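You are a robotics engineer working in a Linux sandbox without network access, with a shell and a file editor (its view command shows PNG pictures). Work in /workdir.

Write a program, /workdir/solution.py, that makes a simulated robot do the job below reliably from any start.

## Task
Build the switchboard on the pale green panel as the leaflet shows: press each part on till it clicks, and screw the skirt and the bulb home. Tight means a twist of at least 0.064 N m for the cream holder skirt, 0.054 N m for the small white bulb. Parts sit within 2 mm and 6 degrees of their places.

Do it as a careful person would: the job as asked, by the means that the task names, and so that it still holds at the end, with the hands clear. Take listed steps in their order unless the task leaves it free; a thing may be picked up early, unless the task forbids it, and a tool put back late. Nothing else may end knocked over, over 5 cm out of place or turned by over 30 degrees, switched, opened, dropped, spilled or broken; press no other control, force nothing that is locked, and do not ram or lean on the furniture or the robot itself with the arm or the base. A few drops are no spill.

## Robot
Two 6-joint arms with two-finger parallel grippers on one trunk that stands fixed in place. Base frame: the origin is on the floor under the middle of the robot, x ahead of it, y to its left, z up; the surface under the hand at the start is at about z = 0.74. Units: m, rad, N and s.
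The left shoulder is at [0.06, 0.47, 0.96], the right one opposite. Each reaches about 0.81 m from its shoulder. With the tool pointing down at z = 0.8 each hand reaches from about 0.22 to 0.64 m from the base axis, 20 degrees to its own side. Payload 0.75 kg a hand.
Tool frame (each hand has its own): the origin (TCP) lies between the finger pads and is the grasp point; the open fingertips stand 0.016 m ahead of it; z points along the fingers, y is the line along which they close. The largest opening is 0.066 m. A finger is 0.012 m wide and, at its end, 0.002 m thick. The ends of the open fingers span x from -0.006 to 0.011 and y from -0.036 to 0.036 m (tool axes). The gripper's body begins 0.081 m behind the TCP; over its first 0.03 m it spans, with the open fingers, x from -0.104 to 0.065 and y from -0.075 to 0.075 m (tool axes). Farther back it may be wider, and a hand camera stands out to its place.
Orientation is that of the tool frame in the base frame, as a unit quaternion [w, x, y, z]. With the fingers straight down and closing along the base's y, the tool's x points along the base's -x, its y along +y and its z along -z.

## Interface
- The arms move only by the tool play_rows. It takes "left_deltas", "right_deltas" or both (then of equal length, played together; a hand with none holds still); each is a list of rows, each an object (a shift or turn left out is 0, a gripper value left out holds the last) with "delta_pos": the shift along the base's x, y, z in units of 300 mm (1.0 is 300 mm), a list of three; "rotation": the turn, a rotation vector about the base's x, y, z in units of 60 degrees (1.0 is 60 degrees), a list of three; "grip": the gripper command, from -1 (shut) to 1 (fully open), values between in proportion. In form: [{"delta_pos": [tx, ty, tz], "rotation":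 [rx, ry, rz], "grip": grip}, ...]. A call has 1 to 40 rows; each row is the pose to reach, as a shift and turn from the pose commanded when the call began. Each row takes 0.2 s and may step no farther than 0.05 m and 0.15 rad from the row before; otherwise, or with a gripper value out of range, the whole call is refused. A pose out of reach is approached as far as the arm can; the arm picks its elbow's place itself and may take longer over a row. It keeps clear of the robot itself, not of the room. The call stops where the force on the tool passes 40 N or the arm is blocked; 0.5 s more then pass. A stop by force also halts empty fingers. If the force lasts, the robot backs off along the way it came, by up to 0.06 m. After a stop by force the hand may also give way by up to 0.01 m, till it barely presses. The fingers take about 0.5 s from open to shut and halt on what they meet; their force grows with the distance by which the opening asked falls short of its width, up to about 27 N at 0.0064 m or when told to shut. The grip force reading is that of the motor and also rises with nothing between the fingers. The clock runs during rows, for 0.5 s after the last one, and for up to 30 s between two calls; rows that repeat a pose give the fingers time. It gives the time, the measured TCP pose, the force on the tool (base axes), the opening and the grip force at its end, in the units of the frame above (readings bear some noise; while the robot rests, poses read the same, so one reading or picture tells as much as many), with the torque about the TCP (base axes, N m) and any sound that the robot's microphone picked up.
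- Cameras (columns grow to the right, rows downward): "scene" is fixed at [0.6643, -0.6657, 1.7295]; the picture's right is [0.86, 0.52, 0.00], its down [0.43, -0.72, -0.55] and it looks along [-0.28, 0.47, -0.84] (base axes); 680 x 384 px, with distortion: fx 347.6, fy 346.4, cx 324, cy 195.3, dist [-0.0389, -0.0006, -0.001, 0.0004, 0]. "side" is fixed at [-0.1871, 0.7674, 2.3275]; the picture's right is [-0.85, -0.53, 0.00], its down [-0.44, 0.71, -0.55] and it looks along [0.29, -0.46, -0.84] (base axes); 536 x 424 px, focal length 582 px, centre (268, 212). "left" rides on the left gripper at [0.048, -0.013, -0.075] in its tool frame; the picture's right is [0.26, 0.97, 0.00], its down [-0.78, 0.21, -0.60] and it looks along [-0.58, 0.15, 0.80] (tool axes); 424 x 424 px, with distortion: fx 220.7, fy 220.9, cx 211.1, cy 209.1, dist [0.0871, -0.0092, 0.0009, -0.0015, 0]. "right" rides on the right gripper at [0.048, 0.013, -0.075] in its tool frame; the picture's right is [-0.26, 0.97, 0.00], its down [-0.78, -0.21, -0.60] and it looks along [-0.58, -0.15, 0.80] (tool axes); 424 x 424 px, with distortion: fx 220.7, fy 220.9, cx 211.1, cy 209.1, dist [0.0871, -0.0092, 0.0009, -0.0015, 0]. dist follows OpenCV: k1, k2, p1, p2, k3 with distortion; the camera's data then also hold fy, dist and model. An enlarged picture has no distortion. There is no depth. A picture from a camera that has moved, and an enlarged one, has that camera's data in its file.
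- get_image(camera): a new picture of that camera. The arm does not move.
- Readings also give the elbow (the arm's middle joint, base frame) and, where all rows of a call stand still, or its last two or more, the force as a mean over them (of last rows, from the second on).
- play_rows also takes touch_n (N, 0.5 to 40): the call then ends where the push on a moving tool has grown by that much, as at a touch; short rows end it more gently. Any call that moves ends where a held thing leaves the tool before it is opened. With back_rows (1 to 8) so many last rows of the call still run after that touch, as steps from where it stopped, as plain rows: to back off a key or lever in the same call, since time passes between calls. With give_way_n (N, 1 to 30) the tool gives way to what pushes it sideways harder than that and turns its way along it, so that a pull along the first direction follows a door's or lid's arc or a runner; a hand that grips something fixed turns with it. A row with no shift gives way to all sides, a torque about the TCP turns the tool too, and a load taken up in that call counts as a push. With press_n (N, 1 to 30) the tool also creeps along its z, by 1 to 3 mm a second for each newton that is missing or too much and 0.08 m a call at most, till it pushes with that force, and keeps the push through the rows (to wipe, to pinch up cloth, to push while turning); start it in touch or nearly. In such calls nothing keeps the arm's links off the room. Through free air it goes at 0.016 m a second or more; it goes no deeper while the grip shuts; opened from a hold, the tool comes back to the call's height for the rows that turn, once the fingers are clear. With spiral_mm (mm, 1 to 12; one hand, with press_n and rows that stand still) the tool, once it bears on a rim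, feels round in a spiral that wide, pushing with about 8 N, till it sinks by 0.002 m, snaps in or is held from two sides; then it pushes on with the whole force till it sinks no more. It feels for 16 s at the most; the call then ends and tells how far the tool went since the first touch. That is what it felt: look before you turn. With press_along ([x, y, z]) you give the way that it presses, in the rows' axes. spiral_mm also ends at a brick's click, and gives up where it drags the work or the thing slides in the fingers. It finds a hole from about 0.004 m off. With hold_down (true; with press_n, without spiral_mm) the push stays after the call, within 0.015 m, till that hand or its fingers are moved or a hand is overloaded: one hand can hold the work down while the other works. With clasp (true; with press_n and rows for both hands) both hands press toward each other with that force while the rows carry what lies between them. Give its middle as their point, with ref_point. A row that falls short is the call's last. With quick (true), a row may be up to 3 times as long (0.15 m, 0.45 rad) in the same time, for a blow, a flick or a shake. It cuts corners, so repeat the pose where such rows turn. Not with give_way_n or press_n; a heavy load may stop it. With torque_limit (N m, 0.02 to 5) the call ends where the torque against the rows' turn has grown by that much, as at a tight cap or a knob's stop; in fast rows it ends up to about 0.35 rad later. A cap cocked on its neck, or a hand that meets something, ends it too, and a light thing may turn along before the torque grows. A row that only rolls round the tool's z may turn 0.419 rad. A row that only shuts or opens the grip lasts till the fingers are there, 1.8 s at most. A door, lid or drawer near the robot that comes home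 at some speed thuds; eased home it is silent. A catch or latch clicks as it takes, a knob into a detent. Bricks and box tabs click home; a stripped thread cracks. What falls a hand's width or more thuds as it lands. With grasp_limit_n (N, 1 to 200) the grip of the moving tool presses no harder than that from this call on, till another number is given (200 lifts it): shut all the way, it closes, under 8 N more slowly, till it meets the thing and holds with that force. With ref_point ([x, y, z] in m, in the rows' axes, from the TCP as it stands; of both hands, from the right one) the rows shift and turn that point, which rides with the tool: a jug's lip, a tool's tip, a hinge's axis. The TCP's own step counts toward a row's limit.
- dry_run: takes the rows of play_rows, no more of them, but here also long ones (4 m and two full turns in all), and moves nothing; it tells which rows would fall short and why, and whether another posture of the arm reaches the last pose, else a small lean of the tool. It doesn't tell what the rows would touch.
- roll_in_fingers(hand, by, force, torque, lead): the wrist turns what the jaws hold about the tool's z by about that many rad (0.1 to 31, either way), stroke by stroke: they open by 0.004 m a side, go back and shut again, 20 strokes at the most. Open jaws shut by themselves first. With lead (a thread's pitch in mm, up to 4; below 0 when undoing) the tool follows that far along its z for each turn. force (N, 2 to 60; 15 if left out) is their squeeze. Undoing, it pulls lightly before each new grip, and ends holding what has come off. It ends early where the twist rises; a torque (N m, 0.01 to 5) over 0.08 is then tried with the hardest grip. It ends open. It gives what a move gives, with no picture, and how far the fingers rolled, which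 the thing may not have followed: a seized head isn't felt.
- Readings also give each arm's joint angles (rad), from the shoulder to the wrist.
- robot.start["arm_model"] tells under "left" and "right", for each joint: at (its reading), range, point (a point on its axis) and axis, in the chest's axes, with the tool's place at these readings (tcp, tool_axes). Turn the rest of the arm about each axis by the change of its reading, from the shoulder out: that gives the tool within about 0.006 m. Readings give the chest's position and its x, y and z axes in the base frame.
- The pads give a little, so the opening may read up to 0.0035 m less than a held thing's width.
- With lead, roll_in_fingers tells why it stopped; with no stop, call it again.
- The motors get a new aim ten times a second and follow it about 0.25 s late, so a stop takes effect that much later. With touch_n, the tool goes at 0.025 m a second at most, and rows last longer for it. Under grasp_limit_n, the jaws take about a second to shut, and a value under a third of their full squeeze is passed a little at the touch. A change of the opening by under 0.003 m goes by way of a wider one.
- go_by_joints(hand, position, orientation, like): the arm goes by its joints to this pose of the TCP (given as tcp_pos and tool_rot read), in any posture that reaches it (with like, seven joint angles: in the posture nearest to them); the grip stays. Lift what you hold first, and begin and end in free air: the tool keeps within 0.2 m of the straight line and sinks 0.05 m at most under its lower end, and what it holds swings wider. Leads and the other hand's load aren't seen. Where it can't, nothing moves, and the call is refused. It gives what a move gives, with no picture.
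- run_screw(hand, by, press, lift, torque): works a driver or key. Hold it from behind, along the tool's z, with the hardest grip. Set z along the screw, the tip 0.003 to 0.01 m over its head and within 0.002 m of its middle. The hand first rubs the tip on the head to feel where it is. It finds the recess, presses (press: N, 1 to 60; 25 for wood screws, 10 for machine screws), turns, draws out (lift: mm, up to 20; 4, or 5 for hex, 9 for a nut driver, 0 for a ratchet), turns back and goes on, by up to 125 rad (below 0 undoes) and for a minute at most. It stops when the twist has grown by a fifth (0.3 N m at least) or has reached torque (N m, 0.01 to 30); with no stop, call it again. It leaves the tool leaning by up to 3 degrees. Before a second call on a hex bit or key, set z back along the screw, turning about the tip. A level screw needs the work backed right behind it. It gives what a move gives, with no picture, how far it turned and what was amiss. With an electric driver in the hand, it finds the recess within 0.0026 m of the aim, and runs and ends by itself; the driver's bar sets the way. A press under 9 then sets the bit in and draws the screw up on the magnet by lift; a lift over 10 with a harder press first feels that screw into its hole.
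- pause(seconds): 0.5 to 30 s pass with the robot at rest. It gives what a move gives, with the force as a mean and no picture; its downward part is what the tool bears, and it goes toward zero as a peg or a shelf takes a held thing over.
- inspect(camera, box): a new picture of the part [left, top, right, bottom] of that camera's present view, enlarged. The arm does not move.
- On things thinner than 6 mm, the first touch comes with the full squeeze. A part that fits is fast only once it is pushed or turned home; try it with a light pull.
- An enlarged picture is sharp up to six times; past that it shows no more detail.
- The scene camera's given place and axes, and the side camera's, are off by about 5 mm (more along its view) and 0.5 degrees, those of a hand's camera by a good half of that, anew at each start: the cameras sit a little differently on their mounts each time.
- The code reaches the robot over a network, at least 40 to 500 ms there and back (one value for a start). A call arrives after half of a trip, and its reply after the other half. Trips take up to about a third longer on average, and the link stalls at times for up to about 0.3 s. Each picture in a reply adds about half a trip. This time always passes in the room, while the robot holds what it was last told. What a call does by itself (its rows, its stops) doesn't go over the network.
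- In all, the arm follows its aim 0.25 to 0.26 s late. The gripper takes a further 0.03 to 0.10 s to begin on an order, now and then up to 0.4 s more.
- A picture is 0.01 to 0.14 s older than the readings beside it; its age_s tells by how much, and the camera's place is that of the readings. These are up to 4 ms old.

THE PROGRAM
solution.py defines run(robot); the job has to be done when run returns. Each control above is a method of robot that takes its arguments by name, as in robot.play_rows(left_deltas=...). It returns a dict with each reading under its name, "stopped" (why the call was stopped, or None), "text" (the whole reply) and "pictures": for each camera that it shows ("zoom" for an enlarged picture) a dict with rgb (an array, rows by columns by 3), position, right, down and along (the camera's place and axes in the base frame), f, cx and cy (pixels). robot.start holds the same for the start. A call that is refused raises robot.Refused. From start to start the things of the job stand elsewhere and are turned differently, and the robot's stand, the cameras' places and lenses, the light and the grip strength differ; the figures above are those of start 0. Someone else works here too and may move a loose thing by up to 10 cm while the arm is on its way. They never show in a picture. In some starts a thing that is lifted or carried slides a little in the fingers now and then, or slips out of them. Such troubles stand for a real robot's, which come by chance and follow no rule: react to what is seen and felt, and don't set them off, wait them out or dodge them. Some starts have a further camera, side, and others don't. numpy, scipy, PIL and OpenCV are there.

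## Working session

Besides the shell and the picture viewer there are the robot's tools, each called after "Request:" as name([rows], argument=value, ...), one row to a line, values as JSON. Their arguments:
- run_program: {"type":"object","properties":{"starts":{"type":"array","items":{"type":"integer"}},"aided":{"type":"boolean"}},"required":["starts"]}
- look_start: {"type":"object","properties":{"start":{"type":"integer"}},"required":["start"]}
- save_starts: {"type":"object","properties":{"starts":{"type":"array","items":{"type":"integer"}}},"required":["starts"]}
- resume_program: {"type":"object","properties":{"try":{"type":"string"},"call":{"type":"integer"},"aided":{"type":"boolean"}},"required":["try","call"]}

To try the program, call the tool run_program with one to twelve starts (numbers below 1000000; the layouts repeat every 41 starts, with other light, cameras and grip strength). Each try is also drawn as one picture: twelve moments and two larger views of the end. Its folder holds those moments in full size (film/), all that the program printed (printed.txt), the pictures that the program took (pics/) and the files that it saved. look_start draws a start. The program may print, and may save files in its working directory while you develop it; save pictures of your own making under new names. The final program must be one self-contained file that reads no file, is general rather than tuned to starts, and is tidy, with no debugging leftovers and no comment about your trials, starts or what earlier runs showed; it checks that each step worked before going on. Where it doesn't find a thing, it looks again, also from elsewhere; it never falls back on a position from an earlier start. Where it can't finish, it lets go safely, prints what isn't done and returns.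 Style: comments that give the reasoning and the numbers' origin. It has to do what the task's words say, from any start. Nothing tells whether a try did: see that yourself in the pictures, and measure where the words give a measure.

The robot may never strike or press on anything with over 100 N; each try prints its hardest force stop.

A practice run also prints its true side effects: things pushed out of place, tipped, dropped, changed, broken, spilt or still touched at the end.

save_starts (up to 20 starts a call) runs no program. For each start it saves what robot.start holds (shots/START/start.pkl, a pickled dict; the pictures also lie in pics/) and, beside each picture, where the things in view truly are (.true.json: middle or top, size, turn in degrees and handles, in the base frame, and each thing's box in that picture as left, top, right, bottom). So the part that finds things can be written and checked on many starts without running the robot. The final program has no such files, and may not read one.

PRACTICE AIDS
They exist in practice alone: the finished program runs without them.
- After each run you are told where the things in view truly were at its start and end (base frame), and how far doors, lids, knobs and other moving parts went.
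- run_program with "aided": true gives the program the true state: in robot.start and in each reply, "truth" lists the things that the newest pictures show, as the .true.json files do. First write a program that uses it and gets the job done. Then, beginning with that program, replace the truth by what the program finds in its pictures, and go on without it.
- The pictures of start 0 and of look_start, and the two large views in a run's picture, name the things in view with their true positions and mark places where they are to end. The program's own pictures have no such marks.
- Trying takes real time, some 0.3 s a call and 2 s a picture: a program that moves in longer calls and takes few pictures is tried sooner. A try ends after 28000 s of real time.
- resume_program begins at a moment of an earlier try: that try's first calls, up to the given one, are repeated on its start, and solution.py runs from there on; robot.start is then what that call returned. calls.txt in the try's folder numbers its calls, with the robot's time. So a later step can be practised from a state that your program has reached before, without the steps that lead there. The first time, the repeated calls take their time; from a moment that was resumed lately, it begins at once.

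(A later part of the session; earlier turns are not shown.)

```bash
cd /workdir && cat src/l_job.py src/j_hands.py
```

```text
# ---------------------------------------------------------------------------------------------
# The job
# ---------------------------------------------------------------------------------------------

class Job(Screwing):
    """Works through the leaflet's steps, and picks itself up after trouble."""

    # The part of the present step, once it is in its seat.
    part = None

    @property
    def setbacks(self):
        """What a further try may get past; an odd picture can make a fit fail with a ValueError."""
        return Trouble, self.robot.Refused, ValueError

    def seat_pose(self, step):
        return self.room.panel @ frame(position=np.r_[np.array(SEATS[step.seat]) * MM, step.height])

    def persist(self, action):
        """Repeat an action till it tells that it is done, recovering from what goes wrong.

        It gives up after 36 goes, or when the same thing has gone wrong ten times.
        """
        trouble, troubles = None, collections.Counter()
        for _ in range(36):
            try:
                if isinstance(trouble, Stuck):
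                    self.make_room(trouble.thing)
                elif trouble:
                    self.recover(isinstance(trouble, Missing) and trouble.thing is self.part and (
                        trouble.sure or troubles[str(trouble)] > 1 and not self.part.clicked))
                trouble = None
                if action():
                    return
            except self.setbacks as error:
                log('  TROUBLE', type(error).__name__, error, where())  #DEV
                trouble = error
                troubles[str(error)] += 1
                if troubles[str(error)] >= 10:
                    break
        raise Trouble(trouble or "it does not come to an end")

    def recover(self, part_lost=False):
        """Get clear, and find out how things stand: in the hand, or else under it."""
        arm, hold = self.active, self.hold
        if hold and hold.filled and not hold.thing.seated:
            self.part = None
            hold.failures += 1
            self.lift_clear(hold)
            if hold.failures <= PATIENCE:
                self.see_held(hold)
            return
        point = carry(arm.pose, PINCH[None])[0]
        if point[2] < PANEL_Z + 0.09:
            arm.relax()
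            self.let_go(arm)
        self.hold = None
        if part_lost and self.part:
            self.part.seated = False
        gone = [thing for thing in (hold and hold.thing, self.part) if thing and not thing.seated]
        self.room.things = [thing for thing in self.room.things if thing not in gone]
        if self.part in gone:
            self.part = None
        if gone and self.room.floor(point[None])[0] > PANEL_Z - 5 * MM:
            self.lost_at = np.r_[point[:2], PANEL_Z + 15 * MM]
        self.find_panel_again()
        self.search_near(point)

    def pick_up(self, thing):
        step = next(step for step in self.steps if step.part == thing.name)
        self.planner = Planner(self.arms, self.room, thing, self.seat_pose(step), self.rng)
        self.take(thing, self.planner.taking())

    def clear_spot(self, point):
        """Move the part that lies at a point to a place where it is easy to take."""
        def things_there():
            return [t for t in self.room.loose() if np.linalg.norm(t.middle - point) < 25 * MM]

        if not self.hold and things_there():
            self.examine(things_there()[0])
        if not self.hold and things_there():
            self.pick_up(things_there()[0])
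        if self.hold:
            self.set_down(self.hold, self.planner.placing(self.hold, to_stay=True)[0])
        return not things_there()

    def make_room(self, thing):
        """Move one of a part's neighbours away: a leaning hand needs about 15 cm of free table."""
        near = [t.middle for t in self.room.loose() if 0 < np.linalg.norm(t.middle - thing.middle) < 0.15]
        if near:
            self.clear_spot(near[self.rng.integers(len(near))])

    def is_hemmed_in(self, thing):
        """Whether the parts that are seated before this one will leave no good grasp on it."""
        last = max(k for k, step in enumerate(STEPS) if step.part == thing.name)
        built, grasps = copy.copy(self.room), Grasps(thing.kind)
        built.things = [Thing(step.part, self.kinds[step.part], self.seat_pose(step)) for step in STEPS[:last]]
        return all(rate_places(arm, thing.kind, levelled(thing)[None], grasps.poses, grasps.widths + TAKING_GAP,
                               built.solids(arm))[0].min() > 9 for arm in self.arms)

    def fetch(self, step):
        """One grasp's worth of the part's way; tells whether it is now in its seat."""
        if not self.hold:
            self.pick_up(self.locate(step.part, self.seat_pose(step)))
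        hold = self.hold
        fit_to_seat = hold.thing.name == step.part and hold.failures < PATIENCE
        goal, is_seat = self.planner.placing(hold, self.seat_pose(step) if fit_to_seat else None)
        if not is_seat:
            self.set_down(hold, goal)
            if hold.failures:
                self.find_panel_again()
            return False
        try:
            (self.set_on if step.part in PITCHES else self.press_on)(hold, goal, step)
        finally:
            if hold.thing.seated:
                self.part = hold.thing
                self.part.pose = shifted(self.seat_pose(step), step.bearing * (step.part in PITCHES) * UP)
        self.let_go(hold.arm)
        return True

    def mend(self, step):
        """Press on parts, the likeliest first, till every catch holds again.

        A catch takes only when its own part is pushed, not by way of what sits on that part. Of
        a stack, the lower part has the longer lever against it and is the likelier to be loose.
        """
        def distance(thing):
            return np.round(np.linalg.norm((thing.pose - self.part.pose)[:2, 3]), 2)

        self.due += self.doubts.pop(step.seat, 0)
        fast = sorted((thing for thing in self.room.things if thing.clicked),
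                      key=lambda thing: (distance(thing), thing.pose[2, 3]))
        stack = [thing for thing in fast if distance(thing) == 0]
        # A finger may have brushed a neighbour. With other doubts open, its click would prove nothing.
        neighbours = [thing for thing in fast if 0 < distance(thing) < 0.075 and not self.doubts]
        # Pressing may loosen the other part of the stack, so that can take a few rounds.
        for thing in 3 * stack + neighbours + 2 * stack:
            if self.loose_catches > 0:
                log('  MEND', self.loose_catches, thing.name)  #DEV
                most = 21 if "carrier" in thing.name else 15
                (self.press_again if self.room.is_covered(thing) else self.push_home)(thing, most)
        if self.loose_catches > 0:
            log('  UNBALANCED', self.loose_catches)  #DEV
            self.doubts[step.seat] = self.loose_catches
        self.due -= self.loose_catches

    def secure(self, step):
        """Make the part in its seat fast, and any that this loosens; tells whether it is."""
        part = self.part
        if step.part in PITCHES and not part.tight:
            self.mend(step)
            self.screw_home(part, self.seat_pose(step))
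        for press in (self.push_home, self.press_again):
            if not part.clicked and not part.tight:
                press(part, 21)
        self.mend(step)
        self.see_seated(self.active, part, part.pose)  #DEV
        return part.clicked or part.tight

    def do_step(self, step):
        self.part = self.lost_at = None
        self.due += step.part not in PITCHES
        self.persist(lambda: (self.part or self.fetch(step)) and self.secure(step))
        self.part.pose = self.seat_pose(step)
        self.steps.remove(step)

    def prepare(self):
        """Calibrate the arms on the panel, find the parts, and fetch out those behind the panel."""
        for tries_left in (2, 1, 0):
            try:
                self.calibrate()
                break
            except self.setbacks:
                log('  TROUBLE in calibration', where())  #DEV
                if not tries_left:
                    raise
        self.persist(lambda: self.survey() or True)
        for point in sorted((t.middle for t in self.room.loose() if self.is_hemmed_in(t)), key=tuple):
            log('EARLY', point * 1e3)  #DEV
            # What can't be moved now gets another chance when its turn comes.
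            with contextlib.suppress(Trouble):
                self.persist(lambda: self.clear_spot(point))

    def stand_clear(self):
        """Put down what is still in the fingers, and park the hand."""
        arm = self.active
        for _ in range(3):
            try:
                if self.hold and self.hold.filled and not self.hold.thing.seated:
                    self.hold.failures += PATIENCE
                    self.lift_clear(self.hold)
                    self.set_down(self.hold, self.planner.placing(self.hold)[0])
                if arm and arm.pose[2, 3] < PANEL_Z + 0.1:
                    self.let_go(arm)
                if arm:
                    self.travel(arm, self.parked(arm))
                return
            except self.setbacks as error:
                print(f"In getting clear: {error}.")


def run(robot):
    job = Job(robot)
    try:
        job.prepare()
        # The leaflet's order is binding, so the work ends at a step that can't be done.
        for step in STEPS:
            job.do_step(step)
    except job.setbacks as error:
        print(f"Stopped: {error}.")
    job.stand_clear()
    for step in job.steps:
        print(f"Not done: {step.part} at the seat of the {step.seat}.")
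    for seat in job.doubts:
        print(f"Not sure: a catch at or near the {seat} may not be holding.")
    if not job.steps and not job.doubts:
        print("The switchboard is built: every catch has clicked, and the skirt and the bulb are tight.")
# ---------------------------------------------------------------------------------------------
# Handling the parts
# ---------------------------------------------------------------------------------------------

# The grip force that lifts any limit on it.
HARDEST = 200
# A close-fitting cap that clicks while it is gripped is jerked into line, and that levers the
# part beneath it out of its catch. So these are let go once they are on, and then pressed.
CAPS = ("knob", "lens", "cover")
# After so many failures with one grasp, a part is put down and looked at afresh.
PATIENCE = 3


class Hands(Sight):
    """Takes parts, sets them down and presses them on."""

    hold = None
    # How many catches should be holding by now.
    due = 0

    @property
    def loose_catches(self):
        return self.due - sum(arm.snaps - arm.pops for arm in self.arms)

    def hover_over(self, arm, tool, way, least, points, solids):
        """The lowest pose along a way from the tool's that leaves room to arrive from aside."""
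        poses = shifted(tool, (least + np.array([0, 12, 25, 40, 55, 70]) * MM)[:, None] * way)
        room = clearance(poses, points, solids, 12 * MM) - (arm.room(arm.joints_for(poses)) < 0)
        return poses[room.argmax()]

    def come_over(self, arm, tool, opening):
        hover = self.hover_over(arm, tool, way_out(tool), 30 * MM, hand_at(opening), self.room.solids(arm))
        self.travel(arm, arm.joints_for(hover), opening)

    def come_down(self, arm, tool):
        arm.move(shifted(tool, 18 * MM * way_out(tool)), 0.008)
        arm.move(shifted(tool, 3 * MM * way_out(tool)), 0.006)
        left = arm.settle(tool, PINCH, 1 * MM)
        log('  at', (arm.pose - tool)[:3, 3] * 1e3, arm.force)  #DEV
        if left > 4 * MM:
            raise Trouble("the fingers have met something")

    def let_go(self, arm):
        """Open the fingers as wide as the neighbours allow, and rise clear."""
        if arm.grip == -1:
            solids = self.room.solids(arm, self.hold and self.hold.thing)
            openings = np.minimum(arm.width + np.array([13, 11, 9, 7]) * MM, FULL_OPENING)
            room = [clearance(arm.pose, fingers_at(opening), solids, 2 * MM)[0] for opening in openings]
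            arm.open_to(openings[np.argmax(np.round(room, 4))], grasp_limit_n=HARDEST)
        self.hold = None
        arm.move(self.hover_over(arm, arm.pose, way_out(arm.pose), 30 * MM, hand_at(arm.width),
                                 self.room.solids(arm)), 0.008)

    def take(self, thing, taking):
        arm = taking.arm
        self.come_over(arm, taking.pose @ taking.grasp, taking.opening)
        thing.pose = self.see_lying(arm, thing, taking.pose)
        self.come_down(arm, thing.pose @ taking.grasp)
        arm.open_to(0)
        grasp = squared(inverse(thing.pose) @ arm.pose, thing.kind.shape, taking.width, arm.width)
        self.hold = hold = Hold(arm, thing, grasp, taking.width)
        log('  shut %.1f' % (arm.width * 1e3))  #DEV
        # A rough grasp may jam askew. That is good enough to move the part, but not to seat it.
        hold.failures = PATIENCE * taking.rough
        if hold.firm or taking.rough and hold.filled:
            arm.move(shifted(arm.pose, 25 * MM * UP), 0.01)
        else:
            arm.open_to(taking.opening)
        if not hold.filled:
            raise Trouble(f"the {thing.name} is not in the fingers")
        self.see_held(hold)

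    def lift_clear(self, hold):
        """Rise straight up first: a part that is still in a seat would drag the board along."""
        arm = hold.arm
        if hold.pose[2, 3] < PANEL_Z + 60 * MM:
            arm.move(self.hover_over(arm, arm.pose, UP, 12 * MM, hold.spots,
                                     self.room.solids(arm, hold.thing)), 0.006)

    def bring(self, hold, goal, height):
        """Carry the thing to at least this height over its goal."""
        arm = hold.arm
        hover = self.hover_over(arm, goal @ hold.grasp, UP, height, np.vstack([hand_at(arm.width), hold.spots]),
                                self.room.solids(arm, hold.thing))
        self.travel(arm, arm.joints_for(hover), hold=hold)
        if not hold.filled:
            raise Trouble(f"the {hold.thing.name} has left the fingers")

    def check_grasp(self, hold, goal, planned):
        """A part that has slid on the way may need the hand where it can't be."""
        distance, angle = gap(hold.grasp, planned)
        if distance > 2.5 * MM or angle > 4 * DEG:
            cost = rate_poses(hold.arm, (goal @ hold.grasp)[None], np.array([hold.width + LEAVING_GAP]),
                              self.room.solids(hold.arm, hold.thing))
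            if not np.isfinite(cost[0]):
                raise Trouble(f"the {hold.thing.name} has slid in the fingers")

    def set_down(self, hold, place):
        arm, planned = hold.arm, hold.grasp
        self.bring(hold, place, 20 * MM)
        # A part that can't be made out in the fingers is put down as it was last seen.
        if hold.failures <= PATIENCE:
            self.see_held(hold)
            self.check_grasp(hold, place, planned)
        tool = place @ hold.grasp
        arm.move(shifted(tool, 6 * MM * UP), 0.008)
        # Aiming 1.5 mm too low makes sure of the touch, at a force of about a newton.
        arm.move(shifted(tool, -1.5 * MM * UP), 0.003, free=False)
        log('  down', (arm.pose - tool)[:3, 3] * 1e3, arm.force)  #DEV
        hold.thing.pose = place
        self.let_go(arm)

    def line_up(self, hold, seat, depth):
        """Bring the thing to 3 mm above the seat's mouth; gives the seat as it is seen there."""
        arm, planned = hold.arm, hold.grasp
        self.bring(hold, seat, depth + 18 * MM)
        seen = self.see_both(hold, seat)
        for height in (9 * MM, 6 * MM, 6 * MM):
            self.check_grasp(hold, seat, planned)
            before = seen @ hold.grasp
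            arm.move(shifted(before, (depth + height) * UP), 0.006)
            state(arm, hold.grasp, seen, 'near')  #DEV
            seen = self.see_both(hold, seat)
            if gap(before, seen @ hold.grasp)[0] < 1.5 * MM:
                break
        # Half of what was seen is put down to the arm's errors, half to the board having slid.
        self.room.move_panel(seen @ inverse(seat), seat[:3, 3], 0.5)
        if hold.failures:
            # The same pictures would lead to the same miss, so a further try goes a little aside.
            seen = shifted(seen, spin(2, self.rng.uniform(0, 2 * np.pi)) @ [0.8 * MM, 0, 0])
        for height in (5.5 * MM, 3 * MM):
            if hold.height(seen) > depth + height + 1 * MM:
                arm.steer(shifted(seen @ hold.grasp, (depth + height) * UP), hold.foot)
                state(arm, hold.grasp, seen, 'step')  #DEV
        arm.settle(shifted(seen @ hold.grasp, (depth + 3 * MM) * UP), hold.foot)
        state(arm, hold.grasp, seen, 'mouth')  #DEV
        return seen

    def slide_in(self, hold, seat, height):
        """Lower the thing to a height over its seat; tells whether it got there."""
        arm, snaps, misses = hold.arm, hold.arm.snaps, 0
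        while hold.height(seat) > height and arm.snaps == snaps:
            if misses > 2:
                return hold.height(seat) < height + 1 * MM
            # A thing that hangs is pressed by a newton more each time.
            before = hold.height(seat)
            down = max(before - 3 * MM, height - 1.2 * MM) - misses * 2 * MM
            arm.steer(shifted(seat @ hold.grasp, down * UP), hold.foot, free=False)
            state(arm, hold.grasp, seat, 'in%d' % misses)  #DEV
            misses += hold.height(seat) > before - 0.7 * MM
        return True

    def press(self, arm, most):
        """Push straight down, harder and harder up to `most` newtons, till something clicks."""
        give, lag, start, snaps = arm.give(arm.q), arm.lag_after(SINKING), arm.pose, arm.snaps
        for force in range(3, most + 1, 3):
            sunk = -arm.astray(start, PINCH)[2]
            # No catch, with the play of the joints, takes more than 16 mm; a part that tips jams.
            if self.loose_catches <= 0 or arm.snaps > snaps or sunk > 16 * MM or gap(start, arm.pose)[1] > 5 * DEG:
                break
            # The aim follows the hand down but not aside, which keeps the part upright.
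            if arm.play([arm.joints_for(shifted(start, -sunk * UP)) - arm.offsets - lag + force * give] * 2):
                break
            log('     F%d' % force, arm.astray(start, PINCH) * 1e3, turn_vector(arm.pose[:3, :3] @ start[:3, :3].T) / DEG, arm.force)  #DEV
            if np.linalg.norm(arm.force) > 37:
                break
        arm.relax(3)

    def press_on(self, hold, seat, step):
        """Slide the part into its seat and, unless it is a cap, press till it clicks."""
        arm, thing, seat = hold.arm, hold.thing, self.line_up(hold, seat, step.depth)
        snaps = arm.snaps
        try:
            is_in = self.slide_in(hold, seat, step.bearing + 1 * MM * (thing.name in CAPS))
            if thing.name not in CAPS and arm.snaps == snaps:
                # A few newtons take a part down the rim's chamfer, if that is what it hangs on.
                self.press(arm, 18 if is_in else 9)
            state(arm, hold.grasp, seat, 'relaxed')  #DEV
            # A part that is in but has not clicked lines itself up once it is let go.
            thing.seated = is_in or hold.height(seat) < step.bearing
        finally:
            # Once it has clicked it must not be lifted again: the panel would come with it.
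            thing.clicked = arm.snaps > snaps
            thing.seated |= thing.clicked
        if not thing.seated:
            raise Trouble(f"the {thing.name} does not go into its seat")

    def push_home(self, thing, most):
        """Press on the top of a part in its seat with the fingertips, all but shut."""
        leans, azimuths = np.mgrid[-52.5:53:7.5, 0:360:15].reshape(2, -1) * DEG
        rotations = spin(2, azimuths) @ spin(1, leans) @ DOWNWARD
        # The tips' end runs from x = -2 to 7 mm; under a leaning hand its lower corner bears.
        tips = ([2.5, 0, 16] - np.sign(leans)[:, None] * [4.5, 0, 0]) * MM
        touches = frame(rotations, thing.kind.blocks[:, 3].max() * UP - (rotations @ tips[..., None])[..., 0])
        choices = []
        for arm in self.arms:
            tools = thing.pose @ touches
            costs = rate_poses(arm, tools, np.full(len(tools), 1 * MM), self.room.solids(arm, thing))
            costs += 0.7 * np.abs(arm.joints_for(tools) - arm.q).sum(1) + 3 * (arm is not self.active)
            choices.append((costs.min(), arm, costs.argmin()))
        cost, arm, k = min(choices, key=lambda choice: choice[0])
        if not np.isfinite(cost):
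            return self.press_again(thing, most)
        # Shut fingers would hide a small part from the camera.
        self.come_over(arm, thing.pose @ touches[k], 35 * MM)
        seat, astray = self.see_seated(arm, thing, thing.pose)
        tool, snaps = shifted(seat @ touches[k], max(astray[2, 3], 0) * UP), arm.snaps
        arm.open_to(1 * MM)
        arm.move(shifted(tool, 9 * MM * UP), 0.008)
        arm.settle(shifted(tool, 4 * MM * UP), tips[k])
        arm.steer(shifted(tool, -0.5 * MM * UP), tips[k], free=False)
        log('    tips', arm.astray(tool, tips[k]) * 1e3, arm.force)  #DEV
        if arm.snaps == snaps:
            self.press(arm, most)
        thing.clicked |= arm.snaps > snaps
        if thing.name in CAPS:
            # Tips that part to both sides leave without dragging at the cap.
            arm.open_to(2 * thing.kind.blocks[0, 0] + 9 * MM)
        self.let_go(arm)

    def press_again(self, thing, most):
        """Take hold of a part in its seat, gently so as not to jolt it, and press it home.

        A part that has never clicked and won't now stays in the fingers, to be lifted out.
        """
        grasps, choices = Grasps(thing.kind), []
        # The fingertips keep 5 mm above the rim, or they would come to bear on that instead.
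        tips = carry(thing.pose @ grasps.poses, FINGER)[..., 2].min(1) - self.room.panel[2, 3]
        grasps.poses = shifted(grasps.poses, np.maximum(9.5 * MM - tips, 0)[:, None] * UP)
        openings = grasps.widths + LEAVING_GAP + 2 * MM
        for arm in self.arms:
            costs, turns = rate_places(arm, thing.kind, thing.pose[None], grasps.poses, openings,
                                       self.room.solids(arm, thing))
            k = (costs[0] + grasps.costs).argmin()
            choices.append((costs[0, k] + grasps.costs[k] + (arm is not self.active), arm, k,
                            thing.kind.turns[turns[0, k]] @ grasps.poses[k]))
        cost, arm, k, grasp = min(choices, key=lambda choice: choice[0])
        if not np.isfinite(cost):
            log('  no grasp on', thing.name)  #DEV
            return
        self.come_over(arm, thing.pose @ grasp, openings[k])
        seat, astray = self.see_seated(arm, thing, thing.pose)
        self.come_down(arm, shifted(seat @ grasp, max(astray[2, 3], 0) * UP))
        snaps = arm.snaps
        arm.grip_gently(HARDEST)
        self.hold = Hold(arm, thing, grasp, grasps.widths[k])
        if not self.hold.firm:
            raise Missing(thing)
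        self.press(arm, most)
        thing.clicked |= arm.snaps > snaps
        if not thing.clicked:
            self.try_pull(self.hold, seat)
        self.let_go(arm)

    def try_pull(self, hold, seat):
        """A click may go unheard, so a part that has given none is tried with a light pull.

        Aiming 10 mm higher makes 6 N, which a catch bears. The panel may lift along with it.
        """
        arm, thing = hold.arm, hold.thing
        start, pops, height = arm.pose, arm.pops, hold.height(self.see_both(hold, seat))
        arm.move(shifted(start, 10 * MM * UP), 0.003, free=False)
        arm.snaps += arm.pops - pops
        try:
            thing.seated = hold.height(self.see_both(hold, seat, 10 * MM)) < height + 2.5 * MM
            log('    pull', height * 1e3, (arm.pose - start)[:3, 3] * 1e3, arm.force, thing.seated)  #DEV
        finally:
            if thing.seated:
                arm.move(start, 0.003, free=False)
        if not thing.seated:
            hold.failures = PATIENCE
            raise Trouble(f"the {thing.name} does not click")
        # A part that is held up higher than that has merely jammed.
        thing.clicked = height < 2 * MM and arm.pops == pops
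        arm.snaps += thing.clicked
```

```bash
cd /workdir && cat src/b_arm.py src/i_sight.py; cat dev/harness.py dev/m_job.py build.py
```

```text
# ---------------------------------------------------------------------------------------------
# The arms
# ---------------------------------------------------------------------------------------------

# Link lengths from robot.start["arm_model"]. The left arm is the right one with joints 1, 4 and
# 6 counted the other way round, so one set of formulas serves both.
UPPER_ARM, ELBOW_BEND = np.hypot(0.06, 0.3), np.arctan2(0.06, 0.3)
FOREARM, HAND = 0.3, 0.1998
# The joints' ranges, less room for calibration offsets and lag. The elbow and the wrist pitch
# also keep off their straight positions, where friction alone reads as 40 N.
JOINT_LOW = np.array([-2.9, -1.7, 0.74, -2.9, 0.25, -2.9])
JOINT_HIGH = np.array([2.9, 1.21, 2.9, 2.9, 2.1, 2.9])
# Friction and the arm's weight leave each joint off its aim: by the first row after it has moved
# forward, by the second after it has moved back. Small steps to and fro show these figures,
# which only start the running estimate in Arm.
LAG = np.array([[-0.14, -0.49, 0.2, -0.11, -0.08, -0.08], [0.14, 0.27, 0.7, 0.11, 0.2, 0.08]]) * DEG
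# The shoulder lags by this much more for each metre that the wrist is out from it.
LOAD_LAG = np.array([[0, 1.6, 0, 0, 0, 0], [0, 4.74, 0, 0, 0, 0]]) * DEG
# The arm trembles as it moves, so in steps smaller than these a joint lags less than that.
TREMBLE = np.array([0.05, 0.02, 0.15, 0.15, 0.18, 0.12]) * DEG
# The servos' stiffness in N m a radian, from the force readings against the joints' deflection.
# At the panel this makes the hand press with about 0.6 N for each millimetre that it aims lower.
STIFFNESS = np.array([100, 200, 240, 45, 45, 10])
SINKING = np.array([0, 1, 0, 0, 0, 0])
DOWNWARD = np.diag([-1.0, 1.0, -1.0])
FULL_OPENING = 0.066


def forward(q, shoulder):
    """Tool pose(s) at joint angles q."""
    q = np.moveaxis(np.asarray(q, float), -1, 0)
    upper, fore = q[1] + ELBOW_BEND, q[1] + q[2]
    out = UPPER_ARM * np.sin(upper) + FOREARM * np.sin(fore)
    wrist = np.stack([out * np.cos(q[0]), out * np.sin(q[0]),
                      UPPER_ARM * np.cos(upper) + FOREARM * np.cos(fore)], -1)
    rotation = spin(2, q[0]) @ spin(1, fore) @ spin(2, q[3]) @ spin(1, q[4]) @ spin(2, q[5])
    return frame(rotation, shoulder + wrist + HAND * rotation[..., 2])


def backward(tool, shoulder):
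    """Joint angles (elbow up, wrist pitched down) for tool pose(s); too far gives a straight arm."""
    x, y, z = np.moveaxis(tool[..., :3, 3] - HAND * tool[..., :3, 2] - shoulder, -1, 0)
    cosine = (x * x + y * y + z * z - UPPER_ARM ** 2 - FOREARM ** 2) / (2 * UPPER_ARM * FOREARM)
    elbow = np.arccos(np.clip(cosine, -1, 1))
    upper = (np.arctan2(np.hypot(x, y), z)
             - np.arctan2(FOREARM * np.sin(elbow), UPPER_ARM + FOREARM * np.cos(elbow)))
    waist = np.arctan2(y, x)
    m = np.swapaxes(spin(2, waist) @ spin(1, upper + elbow), -1, -2) @ tool[..., :3, :3]
    return np.stack([waist, upper - ELBOW_BEND, elbow + ELBOW_BEND,
                     np.arctan2(m[..., 1, 2], m[..., 0, 2]),
                     np.arccos(np.clip(m[..., 2, 2], -1, 1)),
                     np.arctan2(m[..., 2, 1], -m[..., 2, 0])], -1)


def grip_for(opening):
    return float(np.clip(2 * opening / FULL_OPENING - 1, -1, 1))


class Trouble(Exception):
    """A step has gone wrong in a way that another try may put right."""


class Missing(Trouble):
    """A part is not in the seat that it was put in; `sure` if that has been seen to be empty."""

    def __init__(self, thing, sure=False):
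        super().__init__(f"the {thing.name} is not in its seat as it should be")
        self.thing, self.sure = thing, sure


class Stuck(Trouble):
    """No hand can get at a loose part."""

    def __init__(self, thing):
        super().__init__(f"no grasp takes the {thing.name}")
        self.thing = thing


class Arm:
    """One arm, addressed in true joint angles: the readings plus the calibrated offsets."""

    def __init__(self, robot, name):
        self.robot, self.name = robot, name
        self.side = 1 if name == "left" else -1
        start = robot.start
        self.shoulder = np.array(start["arm_model"][name]["point"][1]) + start["chest position"]
        self.lens, self.snaps, self.pops = start["pictures"][name], 0, 0
        self.note(start)
        self.given_mount = inverse(self.read_pose) @ camera_pose(self.lens)
        self.mount = self.given_mount
        self.offsets = np.zeros(6)
        self.base = np.eye(4)
        self.aim, self.aim_known = self.read.copy(), False
        self.grip = 1.0
        self.lag = LAG.copy()

    def note(self, reply):
        """Take over the readings of a reply."""
        def value(key):
            return np.array(reply[f"{self.name}_{key}"], float)

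        rotation = Rotation.from_quat(np.roll(value("tool_rot"), -1)).as_matrix()
        self.read_pose = frame(rotation, value("tcp_pos"))
        self.read = backward(self.read_pose, self.shoulder)
        self.force, self.torque = value("ft_force"), value("wrist_torque")
        self.width, self.squeeze = float(value("width")), float(value("finger_force"))
        self.reply = reply
        self.listen(reply)

    def listen(self, reply):
        """A catch snaps as it takes, and pops as it lets go."""
        heard = " ".join(line for line in reply["text"].splitlines() if line.startswith("heard"))
        self.snaps += heard.count("snap")
        self.pops += heard.count("pop")

    # ----- kinematics

    @property
    def q(self):
        return self.read + self.offsets

    @property
    def pose(self):
        return self.pose_at(self.q)

    def pose_at(self, q):
        return self.base @ forward(q, self.shoulder)

    def joints_for(self, tool):
        return backward(inverse(self.base) @ tool, self.shoulder)

    def room(self, q):
        """How far (rad) joint angles are from the nearest limit; below 0 they are out of range."""
        read = q - self.offsets
        return np.minimum(read - JOINT_LOW, JOINT_HIGH - read).min(-1)

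    def jacobian(self, q):
        here, moved = self.pose_at(q), self.pose_at(q + 1e-6 * np.eye(6))
        return np.hstack([moved[:, :3, 3] - here[:3, 3],
                          turn_vector(moved[:, :3, :3] @ here[:3, :3].T)]).T / 1e-6

    # ----- moving

    def play(self, aims, grips=None, **options):
        """Send the joint aims as rows, splitting steps that are too long for one row."""
        grips = [self.grip] * len(aims) if grips is None else grips
        steps, last = [], self.aim
        for aim, grip in zip(aims, grips):
            distance, angle = gap(forward(last, self.shoulder), forward(aim, self.shoulder))
            count = int(max(distance / 0.046, angle / 0.138)) + 1
            steps += [(last + (aim - last) * (k + 1) / count, grip) for k in range(count)]
            last = aim
        for first in range(0, len(steps), 40):
            origin, rows = forward(self.aim, self.shoulder), []
            for aim, grip in steps[first:first + 40]:
                tool = forward(aim, self.shoulder)
                rotation = turn_vector(tool[:3, :3] @ origin[:3, :3].T)
                rows.append({"delta_pos": ((tool[:3, 3] - origin[:3, 3]) / 0.3).tolist(),
                             "rotation": (rotation / (60 * DEG)).tolist(), "grip": float(grip)})
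            self.note(self.robot.play_rows(**{f"{self.name}_deltas": rows}, **options))
            self.aim, self.grip = aim, grip
            trace(self)  #DEV
            if self.reply["stopped"] or "out of reach" in self.reply["text"]:
                # The robot has dropped the rest of the rows; it now aims about where it is.
                self.aim, self.aim_known = self.read - self.lag_after(0), False
                return self.reply["stopped"] or "out of reach"
        return None

    def lag_after(self, ways, q=None):
        """The lag of joints that have moved forward (1), back (-1) or not at all (0)."""
        _, shoulder, elbow, *_ = self.q if q is None else q
        lag = self.lag + LOAD_LAG * (UPPER_ARM * np.sin(shoulder + ELBOW_BEND) + FOREARM * np.sin(shoulder + elbow))
        return (lag[0] * (1 + ways) + lag[1] * (1 - ways)) / 2

    def aims_for(self, path, ways=0):
        """Aims that lead each joint by its lag, and the way each joint moves last."""
        aims, last = [], self.q
        for q in path:
            ways, last = np.clip(ways + (q - last) / TREMBLE, -1, 1), q
            aims.append(q - self.offsets - self.lag_after(ways, q))
        return aims, ways

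    def follow(self, path, rest=1, opening=None, free=True):
        """Go along true joint angles, then stand still for `rest` rows.

        A move through free air also tells how the joints lag in this posture.
        """
        aims, ways = self.aims_for(path)
        aims += [aims[-1]] * rest
        stopped = self.play(aims, None if opening is None else [grip_for(opening)] * len(aims))
        if stopped:
            raise Trouble(stopped)
        if free and rest and self.aim_known:
            # About half of each surprise is mere tremble. The shoulder's band is so wide that
            # a move shows only the edge it has run along.
            shares = np.full((2, 6), 0.35)
            shares[:, 1] *= ways[1] == np.array([1, -1])
            self.lag += shares * np.clip(self.read - self.aim - self.lag_after(ways), -0.8 * DEG, 0.8 * DEG)

    def joint_line(self, start, goal):
        """Joint angles from start to goal, a row apart."""
        fine = start + np.linspace(0, 1, 9)[:, None] * (goal - start)
        tools = self.pose_at(fine)
        distance, angle = np.max([gap(a, b) for a, b in zip(tools, tools[1:])], 0) * 8
        count = int(max(distance / 0.038, angle / 0.115, np.abs(goal - start).max() / 0.2)) + 1
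        return [start + (goal - start) * (k + 1) / count for k in range(count)]

    def straight_line(self, start, goal, step=0.02):
        """Joint angles along a straight way of the tool."""
        distance, angle = gap(start, goal)
        count = int(max(distance / step, angle / 0.1)) + 1
        return list(self.joints_for(np.array([blend(start, goal, (k + 1) / count)
                                              for k in range(count)])))

    def move(self, goal, step=0.02, free=True):
        self.follow(self.straight_line(self.pose, goal, step), free=free)

    def open_to(self, opening, **options):
        """Move the fingers alone; 0 shuts them on what is between them."""
        self.play([self.aim] * 2, [grip_for(opening)] * 2, **options)

    def grip_gently(self, force):
        """Under 8 N the fingers close slowly, so they meet a seated part without jolting it."""
        self.open_to(0, grasp_limit_n=6)
        self.open_to(0, grasp_limit_n=force)

    def give(self, q):
        """The servos are springs: this much more aim pushes straight down with one newton."""
        return self.jacobian(q)[:3].T @ -UP / STIFFNESS

    def relax(self, push=0):
        """Aim about where the arm is, so that it won't spring when it lets go.

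        A push of a few newtons, which friction holds, keeps it from tugging at a catch.
        """
        aim = self.read - self.lag_after(0) + push * self.give(self.q)
        # Near 40 N the robot may have backed off unasked, and rows would count from there.
        if np.linalg.norm(self.force) > 37:
            self.jump(aim)
        else:
            self.play([aim])

    def raised(self, q, height):
        """Joint angles with the tool higher. The shoulder alone does it, which always works."""
        out = np.linalg.norm((self.pose_at(q)[:3, 3] - self.shoulder)[:2])
        return q - np.eye(6)[1] * height / max(out, 0.25)

    def astray(self, goal, point=np.zeros(3)):
        """Where a point of the tool is, counted from where it is at the goal."""
        return carry(self.pose - goal, point[None])[0]

    def steer(self, goal, point=np.zeros(3), free=True):
        """A step of a few millimetres, in which the point's place on the level matters most."""
        pose, jacobian = self.pose, self.jacobian(self.q)
        jacobian[:3] += np.cross(jacobian[3:].T, pose[:3, :3] @ point).T
        error = np.r_[-self.astray(goal, point), turn_vector(goal[:3, :3] @ pose[:3, :3].T)]
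        allowed = np.array([0.15 * MM, 0.15 * MM, 0.5 * MM, 0.5 * DEG, 0.5 * DEG, 0.3 * DEG])
        # The elbow is the least exact joint, so it is spared. The shoulder overshoots when it
        # turns back, so it is held still unless the tool is much too low.
        for shoulder in (1.5, 1e-4):
            effort = np.diag(1 / (np.array([1.5, shoulder, 0.5, 1.5, 1.5, 1.5]) * DEG))
            step = np.linalg.lstsq(np.vstack([jacobian / allowed[:, None], effort]),
                                   np.r_[error / allowed, np.zeros(6)], rcond=None)[0]
            if not -0.3 * DEG < step[1] < 0.03 * DEG:
                break
        self.follow([self.q + step], free=free)

    def settle(self, goal, point=np.zeros(3), within=0.7 * MM, tries=4):
        """Work off what friction left of the way, to `within` on the level and 1.5 mm in height."""
        for _ in range(tries):
            left = self.astray(goal, point)
            if np.linalg.norm(left[:2]) < within and -3 * MM < left[2] < 1.5 * MM and gap(self.pose, goal)[1] < 1.2 * DEG:
                break
            self.steer(goal, point)
        return np.linalg.norm(self.astray(goal, point))

    def jump(self, aim):
        """Go by the robot's own joint move, after which the aim is known exactly."""
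        tool = forward(aim, self.shoulder)
        like = np.insert(aim * [-self.side, 1, 1, -self.side, 1, -self.side], 2, 0)
        orientation = np.roll(Rotation.from_matrix(tool[:3, :3]).as_quat(), 1)
        self.note(self.robot.go_by_joints(hand=self.name, position=tool[:3, 3].tolist(),
                                          orientation=orientation.tolist(), like=like.tolist()))
        self.aim, self.aim_known = aim, True

    def regain_aim(self):
        """Rows count from the robot's aim, so any doubt about it would spoil all later moves."""
        if not self.aim_known:
            with contextlib.suppress(self.robot.Refused):
                self.jump(self.aim)

    # ----- looking

    def look(self, points=None, margin=1.15):
        """An enlarged picture round the given points (the whole view without them)."""
        size = self.lens["rgb"].shape[0]
        middle, half = np.full(2, size / 2), size / 2
        if points is not None:
            c = carry(inverse(self.pose @ self.mount), points)
            flat = np.clip(c[:, :2] / np.maximum(c[:, 2:], 1e-3), -1.2, 1.2)
            r2 = (flat ** 2).sum(1, keepdims=True)
            k1, k2 = self.lens["dist"][:2]
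            pixels = (flat * (1 + k1 * r2 + k2 * r2 ** 2) * self.lens["f"]
                      + [self.lens["cx"], self.lens["cy"]]).clip(0, size)
            # Enlarging more than six times adds no detail.
            half = np.clip(np.ptp(pixels, axis=0).max() / 2 * margin, size / 12, size / 2)
< truncated lines 307-381 >
... 8, 5, 3))
            for x in range(-100, 101, 25) for y in range(-100, 101, 25) for yaw in (-7, 7)]
    return [pose for pose, _ in sorted(fits, key=lambda entry: -entry[1])[:5]]


class Sight(Eyes):
    """Measures parts and seats with the camera of the hand that works on them."""

    def see_lying(self, arm, thing, pose):
        """The pose of a thing under the hand, as this hand's camera has it from here."""
        shape = thing.kind.shape
        view = arm.look(carry(pose, shape.corners), 1.2 + 15 * MM / shape.radius)
        seen, share = best_fit(shape, around(pose, 3 * MM), view, lying_doubt(4, 1.5, 1.5, 4),
                               np.vstack([view.screens, self.room.screens()]), (2.5, 2, 1.5, 1, 0.7, 0.5, 0.35))
        show('lying', view, [(shape, seen)], 'share %.2f' % share, (seen - pose)[:3, 3] * 1e3)  #DEV
        if share < 0.3:
            raise Trouble(f"the {thing.name} is not where it was")
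        return seen

    def see_held(self, hold, view=None):
        """Bring the grasp up to date from the hand's camera."""
        shape = hold.thing.kind.shape
        view = view or hold.arm.look(carry(hold.pose, shape.corners), 1.2 + 8 * MM / shape.radius)

        def search(shifts, turns, spread):
            """Fit from each shift (mm) with each turn (degrees) of the part about the pinch."""
            axes = np.kron(np.eye(2), view.tool[:3, :3]) * spread * np.repeat([MM, DEG], 3)
            moves = frame(turn(np.array(turns) * DEG)[:, None], PINCH + np.array(shifts) * MM).reshape(-1, 4, 4)
            starts = view.tool @ moves @ frame(position=-PINCH) @ inverse(hold.grasp)
            return best_fit(shape, starts, view, axes @ axes.T, view.screens, (2, 1.5, 1, 0.7, 0.5, 0.35, 0.25))

        # Between the fingers a part slides along their faces and swivels about their line.
        seen, share = search(np.r_[[[0, 0, 0]], np.diag([3, 2, 3]), -np.diag([3, 2, 3])], [(0, 0, 0)],
                             (2.5, 1, 2.5, 2, 6, 2))
        if share < max(0.45, 0.8 * hold.share):
            swivels = (0, -14, 14, -28, 28)
            if hold.thing.name == "bulb":
                # A globe can turn every way.
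                far = search([(0, 0, 0)], list(itertools.product(swivels[:3], swivels, swivels[:3])),
                             (5, 3, 5, 15, 20, 15))
            else:
                far = search(list(itertools.product((0, -4, 4, -8, 8), (0,), (0, -4, 4, 8))),
                             [(0, swivel, 0) for swivel in swivels], (7, 1, 7, 2, 20, 2))
            log('    wide %.2f -> %.2f' % (share, far[1]))  #DEV
            # The farther from the last grasp, the likelier it is that a fit has borrowed other edges.
            if far[1] > share * min(1.12 + gap(far[0], view.tool @ inverse(hold.grasp))[0] / (20 * MM), 1.5):
                seen, share = far
        show('held', view, [(shape, seen)], 'share %.2f w %.1f' % (share, hold.arm.width * 1e3), change(inverse(hold.grasp), inverse(view.tool) @ seen, shape))  #DEV
        if share < 0.3:
            raise Trouble(f"the {hold.thing.name} is not in the fingers as it should be")
        hold.grasp, hold.share = inverse(seen) @ view.tool, share

    def panel_shape(self, point, reach, without=None):
        """The rims, dots and seated parts round a point, in the panel's frame."""
        to_panel, sweeps = inverse(self.room.panel), []
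        local = carry(to_panel, point[None])[0]
        for name, seat, height, *_ in STEPS:
            if height == 0 and np.linalg.norm(np.array(SEATS[seat]) * MM - local[:2]) < reach:
                sweeps += rim(self.kinds[name], SEATS[seat])
        for thing in self.room.things:
            place = (to_panel @ thing.pose)[:3, 3]
            if thing.seated and thing is not without and np.linalg.norm((place - local)[:2]) < reach:
                sweeps += [(faces + place, *rest) for faces, *rest in thing.kind.shape.sweeps]
        return Shape(*sweeps)

    def see_panel(self, view, point, thing, pose, rise=0.0):
        """The motion from where the panel is thought to be to where this view has it.

        The thing at the given pose hides some of it. It may have been lifted by `rise`.
        """
        panel, shape = self.room.panel, self.panel_shape(point, 85 * MM, thing)
        screens = np.vstack([view.screens, carry_faces(pose, thing.kind.shape.faces)])
        starts = np.vstack([around(shifted(panel, z * UP), 1.8 * MM) for z in np.unique([0, rise / 2, rise])])
        seen, share = best_fit(shape, starts, view, lying_doubt(3, 1.5 + rise / MM, 0.7, 1), screens,
                               (2, 1.4, 1, 0.7, 0.5, 0.35))
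        motion = seen @ inverse(panel)
        show('panel', view, [(shape, seen)], 'share %.2f' % share, (carry(motion, point[None])[0] - point) * 1e3, turn_vector(motion[:3, :3]) / DEG, screens=screens)  #DEV
        if share < 0.3:
            raise Trouble("the seat is not to be made out")
        return motion

    def see_both(self, hold, seat, rise=0.0):
        """The grasp and the seat from one picture, so that the arm's own errors drop out."""
        shape, point = hold.thing.kind.shape, seat[:3, 3]
        rims = square(point, *[shape.radius + 15 * MM] * 2)
        view = hold.arm.look(np.vstack([carry(hold.pose, shape.corners), rims]), 1.1)
        self.see_held(hold, view)
        return self.see_panel(view, point, hold.thing, view.tool @ inverse(hold.grasp), rise) @ seat

    def bareness(self, view, motion, thing, pose):
        """The share of edges that a thing at this pose should hide, and that show all the same."""
        matched = match_edges(self.panel_shape(thing.pose[:3, 3], 10 * MM, thing), motion @ self.room.panel,
                              view, 0.4 * MM, view.screens)
        if matched is None:
            return 0.0
        points, _, _, weights, found = matched
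        weights = weights * hidden(points, view.eye, carry_faces(pose, thing.kind.shape.faces))
        return weights @ found / (weights.sum() + 5 * MM)

    def see_seated(self, arm, thing, seat):
        """The seat as this hand has it from here, and the thing's pose counted from that."""
        shape, point = thing.kind.shape, seat[:3, 3]
        rims = square(np.r_[point[:2], PANEL_Z], *[shape.radius + 15 * MM] * 2)
        view = arm.look(np.vstack([carry(thing.pose, shape.corners), rims]), 1.1)
        motion = self.see_panel(view, point, thing, thing.pose)
        starts = shifted(motion @ thing.pose, np.array([0, -3, 3, 6])[:, None] * MM * UP)
        screens = np.vstack([view.screens, carry_faces(motion, self.room.screens(thing))])
        seen, share = best_fit(shape, starts, view, lying_doubt(0.7, 4, 3, 2), screens, (2, 1.4, 1, 0.7, 0.5, 0.35))
        show('seated', view, [(shape, seen)], 'share %.2f' % share, (inverse(motion @ seat) @ seen)[:3, 3] * 1e3, turn_vector((inverse(motion @ seat) @ seen)[:3, :3]) / DEG, screens=screens)  #DEV
        # A cap has much the same outline as the part that it covers.
        if not self.room.is_covered(thing) and self.bareness(view, motion, thing, seen) > max(share, 0.55):
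            raise Missing(thing, sure=True)
        # What has clicked may be hidden by now, but can't be far from its place.
        if thing.clicked and (share < 0.45 or self.room.is_covered(thing)):
            seen = motion @ thing.pose
        elif share < 0.25:
            raise Missing(thing)
        return motion @ seat, inverse(motion @ seat) @ seen

    def find_panel_again(self):
        """Measure the whole panel anew, in case the board has been pushed."""
        panel, middle = self.room.panel, carry(self.room.panel, DOTS).mean(0)
        arm, shape = self.nearest_arm(middle), self.panel_shape(middle, 0.3)
        for far in (False, True):
            view = self.view_of(arm, middle, *((0.24, (0.32, 0.38)) if far else (0.14, (0.26, 0.32))))
            if not view:
                continue
            starts = rough_panels(panel, view) if far else np.r_[around(panel, 4 * MM), around(panel, 9 * MM)[1:]]
            seen, share = best_fit(shape, starts, view, lying_doubt(10, 0.5, 0.1, 3), view.screens,
                                   (4, 3, 2, 1.4, 1, 0.7, 0.5))
            show('again', view, [(shape, seen)], 'share %.2f' % share, (seen - panel)[:3, 3] * 1e3)  #DEV
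            if share > 0.35:
                return self.room.move_panel(seen @ inverse(panel), middle)
import pickle,time,os,sys,traceback,io
np.set_printoptions(precision=2,suppress=True,linewidth=200)
LOG=open('log.txt','w'); ST=dict(n=0,calls=0,t=0,t0=time.time())
def log(*a): print(*a,file=LOG,flush=True)
def draw(shape,pose,v,im,screens=None):
    ids,m=shape.outline(carry(inverse(pose),v.eye[None])[0]); p=carry(pose,shape.edge_points[ids]); k=~hidden(p,v.eye,v.screens if screens is None else screens)
    for a,w in zip(v.project(p[k])[0],m[k]): cv2.circle(im,tuple(np.round(a.clip(-999,999)*16).astype(int)),12,(255,0,255) if w>.5 else (0,255,255),-1,cv2.LINE_AA,4)
def show(tag,view,items,*words,screens=None):
    ST['n']+=1; im=view.rgb.copy(); name='%03d_%s'%(ST['n'],tag)
    for s,p in items: draw(s,p,view,im,screens)
    cv2.imwrite('ov_'+name+'.jpg',im[...,::-1],[1,88]); log('   ',name,*words)
    pickle.dump(({k:x for k,x in view.__dict__.items() if k not in('tensor','odds')},[p for _,p in items]),open('v_'+name+'.pkl','wb'))
def show_found(job,views,found):
    words=['%s %.0f q%.2f (%.0f %.0f)'%(f.name,angle_between(f.pose[:3,2],UP)/DEG,f.quality,*f.middle[:2]*1e3) for f in found]
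    for k,v in enumerate(views): show('see' if len(views)<3 else 'survey',v,[(f.kind.shape,f.pose) for f in found if v.contains(v.project(f.middle)[0],-30)],*(['; '.join(words)] if k==0 else [])) if k==0 or len(views)<3 else pickle.dump(({k:x for k,x in v.__dict__.items() if k not in('tensor','odds')},[]),open('v_%03d_survey%02d.pkl'%(ST['n'],k),'wb'))
def change(a,b,shape): return '%s %s'%((carry(b,shape.middle[None])-carry(a,shape.middle[None]))[0]*1e3,turn_vector(b[:3,:3]@a[:3,:3].T)/DEG)
def extra(reply):
    return [l[:150] for l in reply['text'].split('\n') if not l.startswith(('left_','right_','chest','time','stops so far')) and 'joints allow' not in l]
def state(arm,grasp,seat,tag):
    d=inverse(seat)@arm.pose@inverse(grasp); log('    ',tag,(seat[:3,:3]@d[:3,3])*1e3,turn_vector(d[:3,:3])/DEG,arm.force,'%.1f'%(arm.width*1e3),extra(arm.reply))
def where():
    tb=sys.exc_info()[2]; fr=traceback.extract_tb(tb) if tb else traceback.extract_stack()
    return '>'.join(f.name for f in fr if f.filename.endswith('solution.py') and f.name not in('run','persist','<lambda>','do_step','f','where','play','follow','advance'))
class Counted:
    def __init__(s,r): s.r=r; s.start=r.start; s.Refused=r.Refused
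    def __getattr__(s,n):
        def f(**k):
            if time.time()-ST['t0']>globals().get('CAP',3300): raise SystemError('dev time cap')
            out=getattr(s.r,n)(**k); ST['calls']+=1; ST['t']=out.get('time',ST['t'])
            if out.get('stopped') or 'heard' in out['text']: log('  !! call',ST['calls'],where(),extra(out))
            if n=='inspect' and out.get('truth'):
                T=[t for t in out['truth'] if any(k in t['name'] for k in ('bulb','skirt','holder'))]
                if ST.get('screw'): log('      TRUTH',' | '.join('%s z%.1f..%.1f yaw %s tilt %s'%(t['name'].split()[-1],*np.array(t.get('foot_top_z',[0,0]))*1e3,t.get('yaw'),t.get('tilt')) for t in T))
            return out
        return f
def dump(job,tag):
    for a in job.arms: a.reply={k:x for k,x in a.reply.items() if k!='pictures'}
    b=io.BytesIO(); dd={k:x for k,x in job.__dict__.items() if k not in('kinds','planner','part','hold')}
    def pack(o):
        if isinstance(o,Counted): return ('robot',)
        if isinstance(o,Kind): return ('kind',next(n for n,k in job.kinds.items() if k is o))
        if isinstance(o,(Room,Thing,Solid)): return ('obj',type(o).__name__,{k:pack(x) for k,x in o.__dict__.items()})
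        if isinstance(o,Arm): return ('arm',o.name)
        if isinstance(o,Step): return ('step',STEPS.index(o))
        if isinstance(o,list): return ('list',[pack(x) for x in o])
        return ('raw',o)
    pickle.dump((ST['calls'],{a.name:{k:pack(x) for k,x in a.__dict__.items()} for a in job.arms},{k:pack(x) for k,x in dd.items()}),open('state_%s.pkl'%tag,'wb'))
    log('== state',tag,'call',ST['calls'],'t %.0f real %.0f'%(ST['t'],time.time()-ST['t0']))
def restore(robot,path):
    ST['calls'],arms,dd=pickle.load(open(path,'rb')); job=Job.__new__(Job); job.kinds=part_kinds(); A={n:Arm.__new__(Arm) for n in arms}
    def un(p):
        if p[0]=='robot': return robot
        if p[0]=='kind': return job.kinds[p[1]]
        if p[0]=='step': return STEPS[p[1]]
        if p[0]=='arm': return A[p[1]]
        if p[0]=='list': return [un(x) for x in p[1]]
        if p[0]=='obj': c=globals()[p[1]]; o=c.__new__(c); o.__dict__.update({k:un(x) for k,x in p[2].items()}); return o
        return p[1]
    for n,d in arms.items(): A[n].__dict__.update({k:un(x) for k,x in d.items()})
    job.__dict__.update({k:un(x) for k,x in dd.items()})
    if not hasattr(job.room,'table'):
        job.room.table=job.room.panel
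        for a in A.values(): a.lag[:,1]=LAG[:,1]
    if 'wanted' in dd: job.steps=STEPS[19-len(job.__dict__.pop('wanted')):]; job.doubts={}
    return job
TRACE=open('trace.txt','w')
def trace(a):
    print(ST['calls'],a.side,int(sys._getframe(2).f_code.co_name=='press'),*np.round(np.r_[a.aim,a.read,a.force,a.torque,a.width,a.squeeze],5),file=TRACE,flush=True)
def run(robot):
    import resource
    robot=Counted(robot); failed=[]
    try:
        if RESUME: job=restore(robot,'/workdir/runs/'+RESUME)
        else:
            job=Job(robot); job.prepare()
        for k in SUB:
            step=STEPS[k]
            if any(STEPS[j].seat==step.seat for j in failed): continue
            dump(job,'%02d'%k); ST['screw']=k in(16,18); log('=====',k,tuple(step[:2]))
            try: job.do_step(step)
            except Trouble as e:
                log('STEP FAILED',e); failed.append(k); job.due-=job.loose_catches; job.stand_clear()
                if job.hold or len(failed)>2: raise
        dump(job,'end'); job.stand_clear(); print('DONE',failed,job.doubts); log('DONE',failed,job.doubts)
    except Exception as e:
        log(traceback.format_exc()); print('FAILED',failed,repr(e)[:100])
    log('cpu %.0f real %.0f rss %.0f'%(time.process_time(),time.time()-ST['t0'],resource.getrusage(0).ru_maxrss/1e3))
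import glob,sys,re
src=''.join(open(f).read().rstrip('\n')+'\n\n\n' for f in sorted(glob.glob('/workdir/src/*.py'))).rstrip('\n')+'\n'
clean=''.join(l for l in src.splitlines(True) if not l.rstrip().endswith('#DEV'))
open('/workdir/dev/lib.py','w').write(clean)
if len(sys.argv)>1: src+='\n\n'+open('/workdir/dev/harness.py').read()+''.join('\n\n'+open(f).read() for f in sys.argv[1:])
else: src=clean
open('/workdir/solution.py','w').write(src); compile(src,'solution.py','exec')
```

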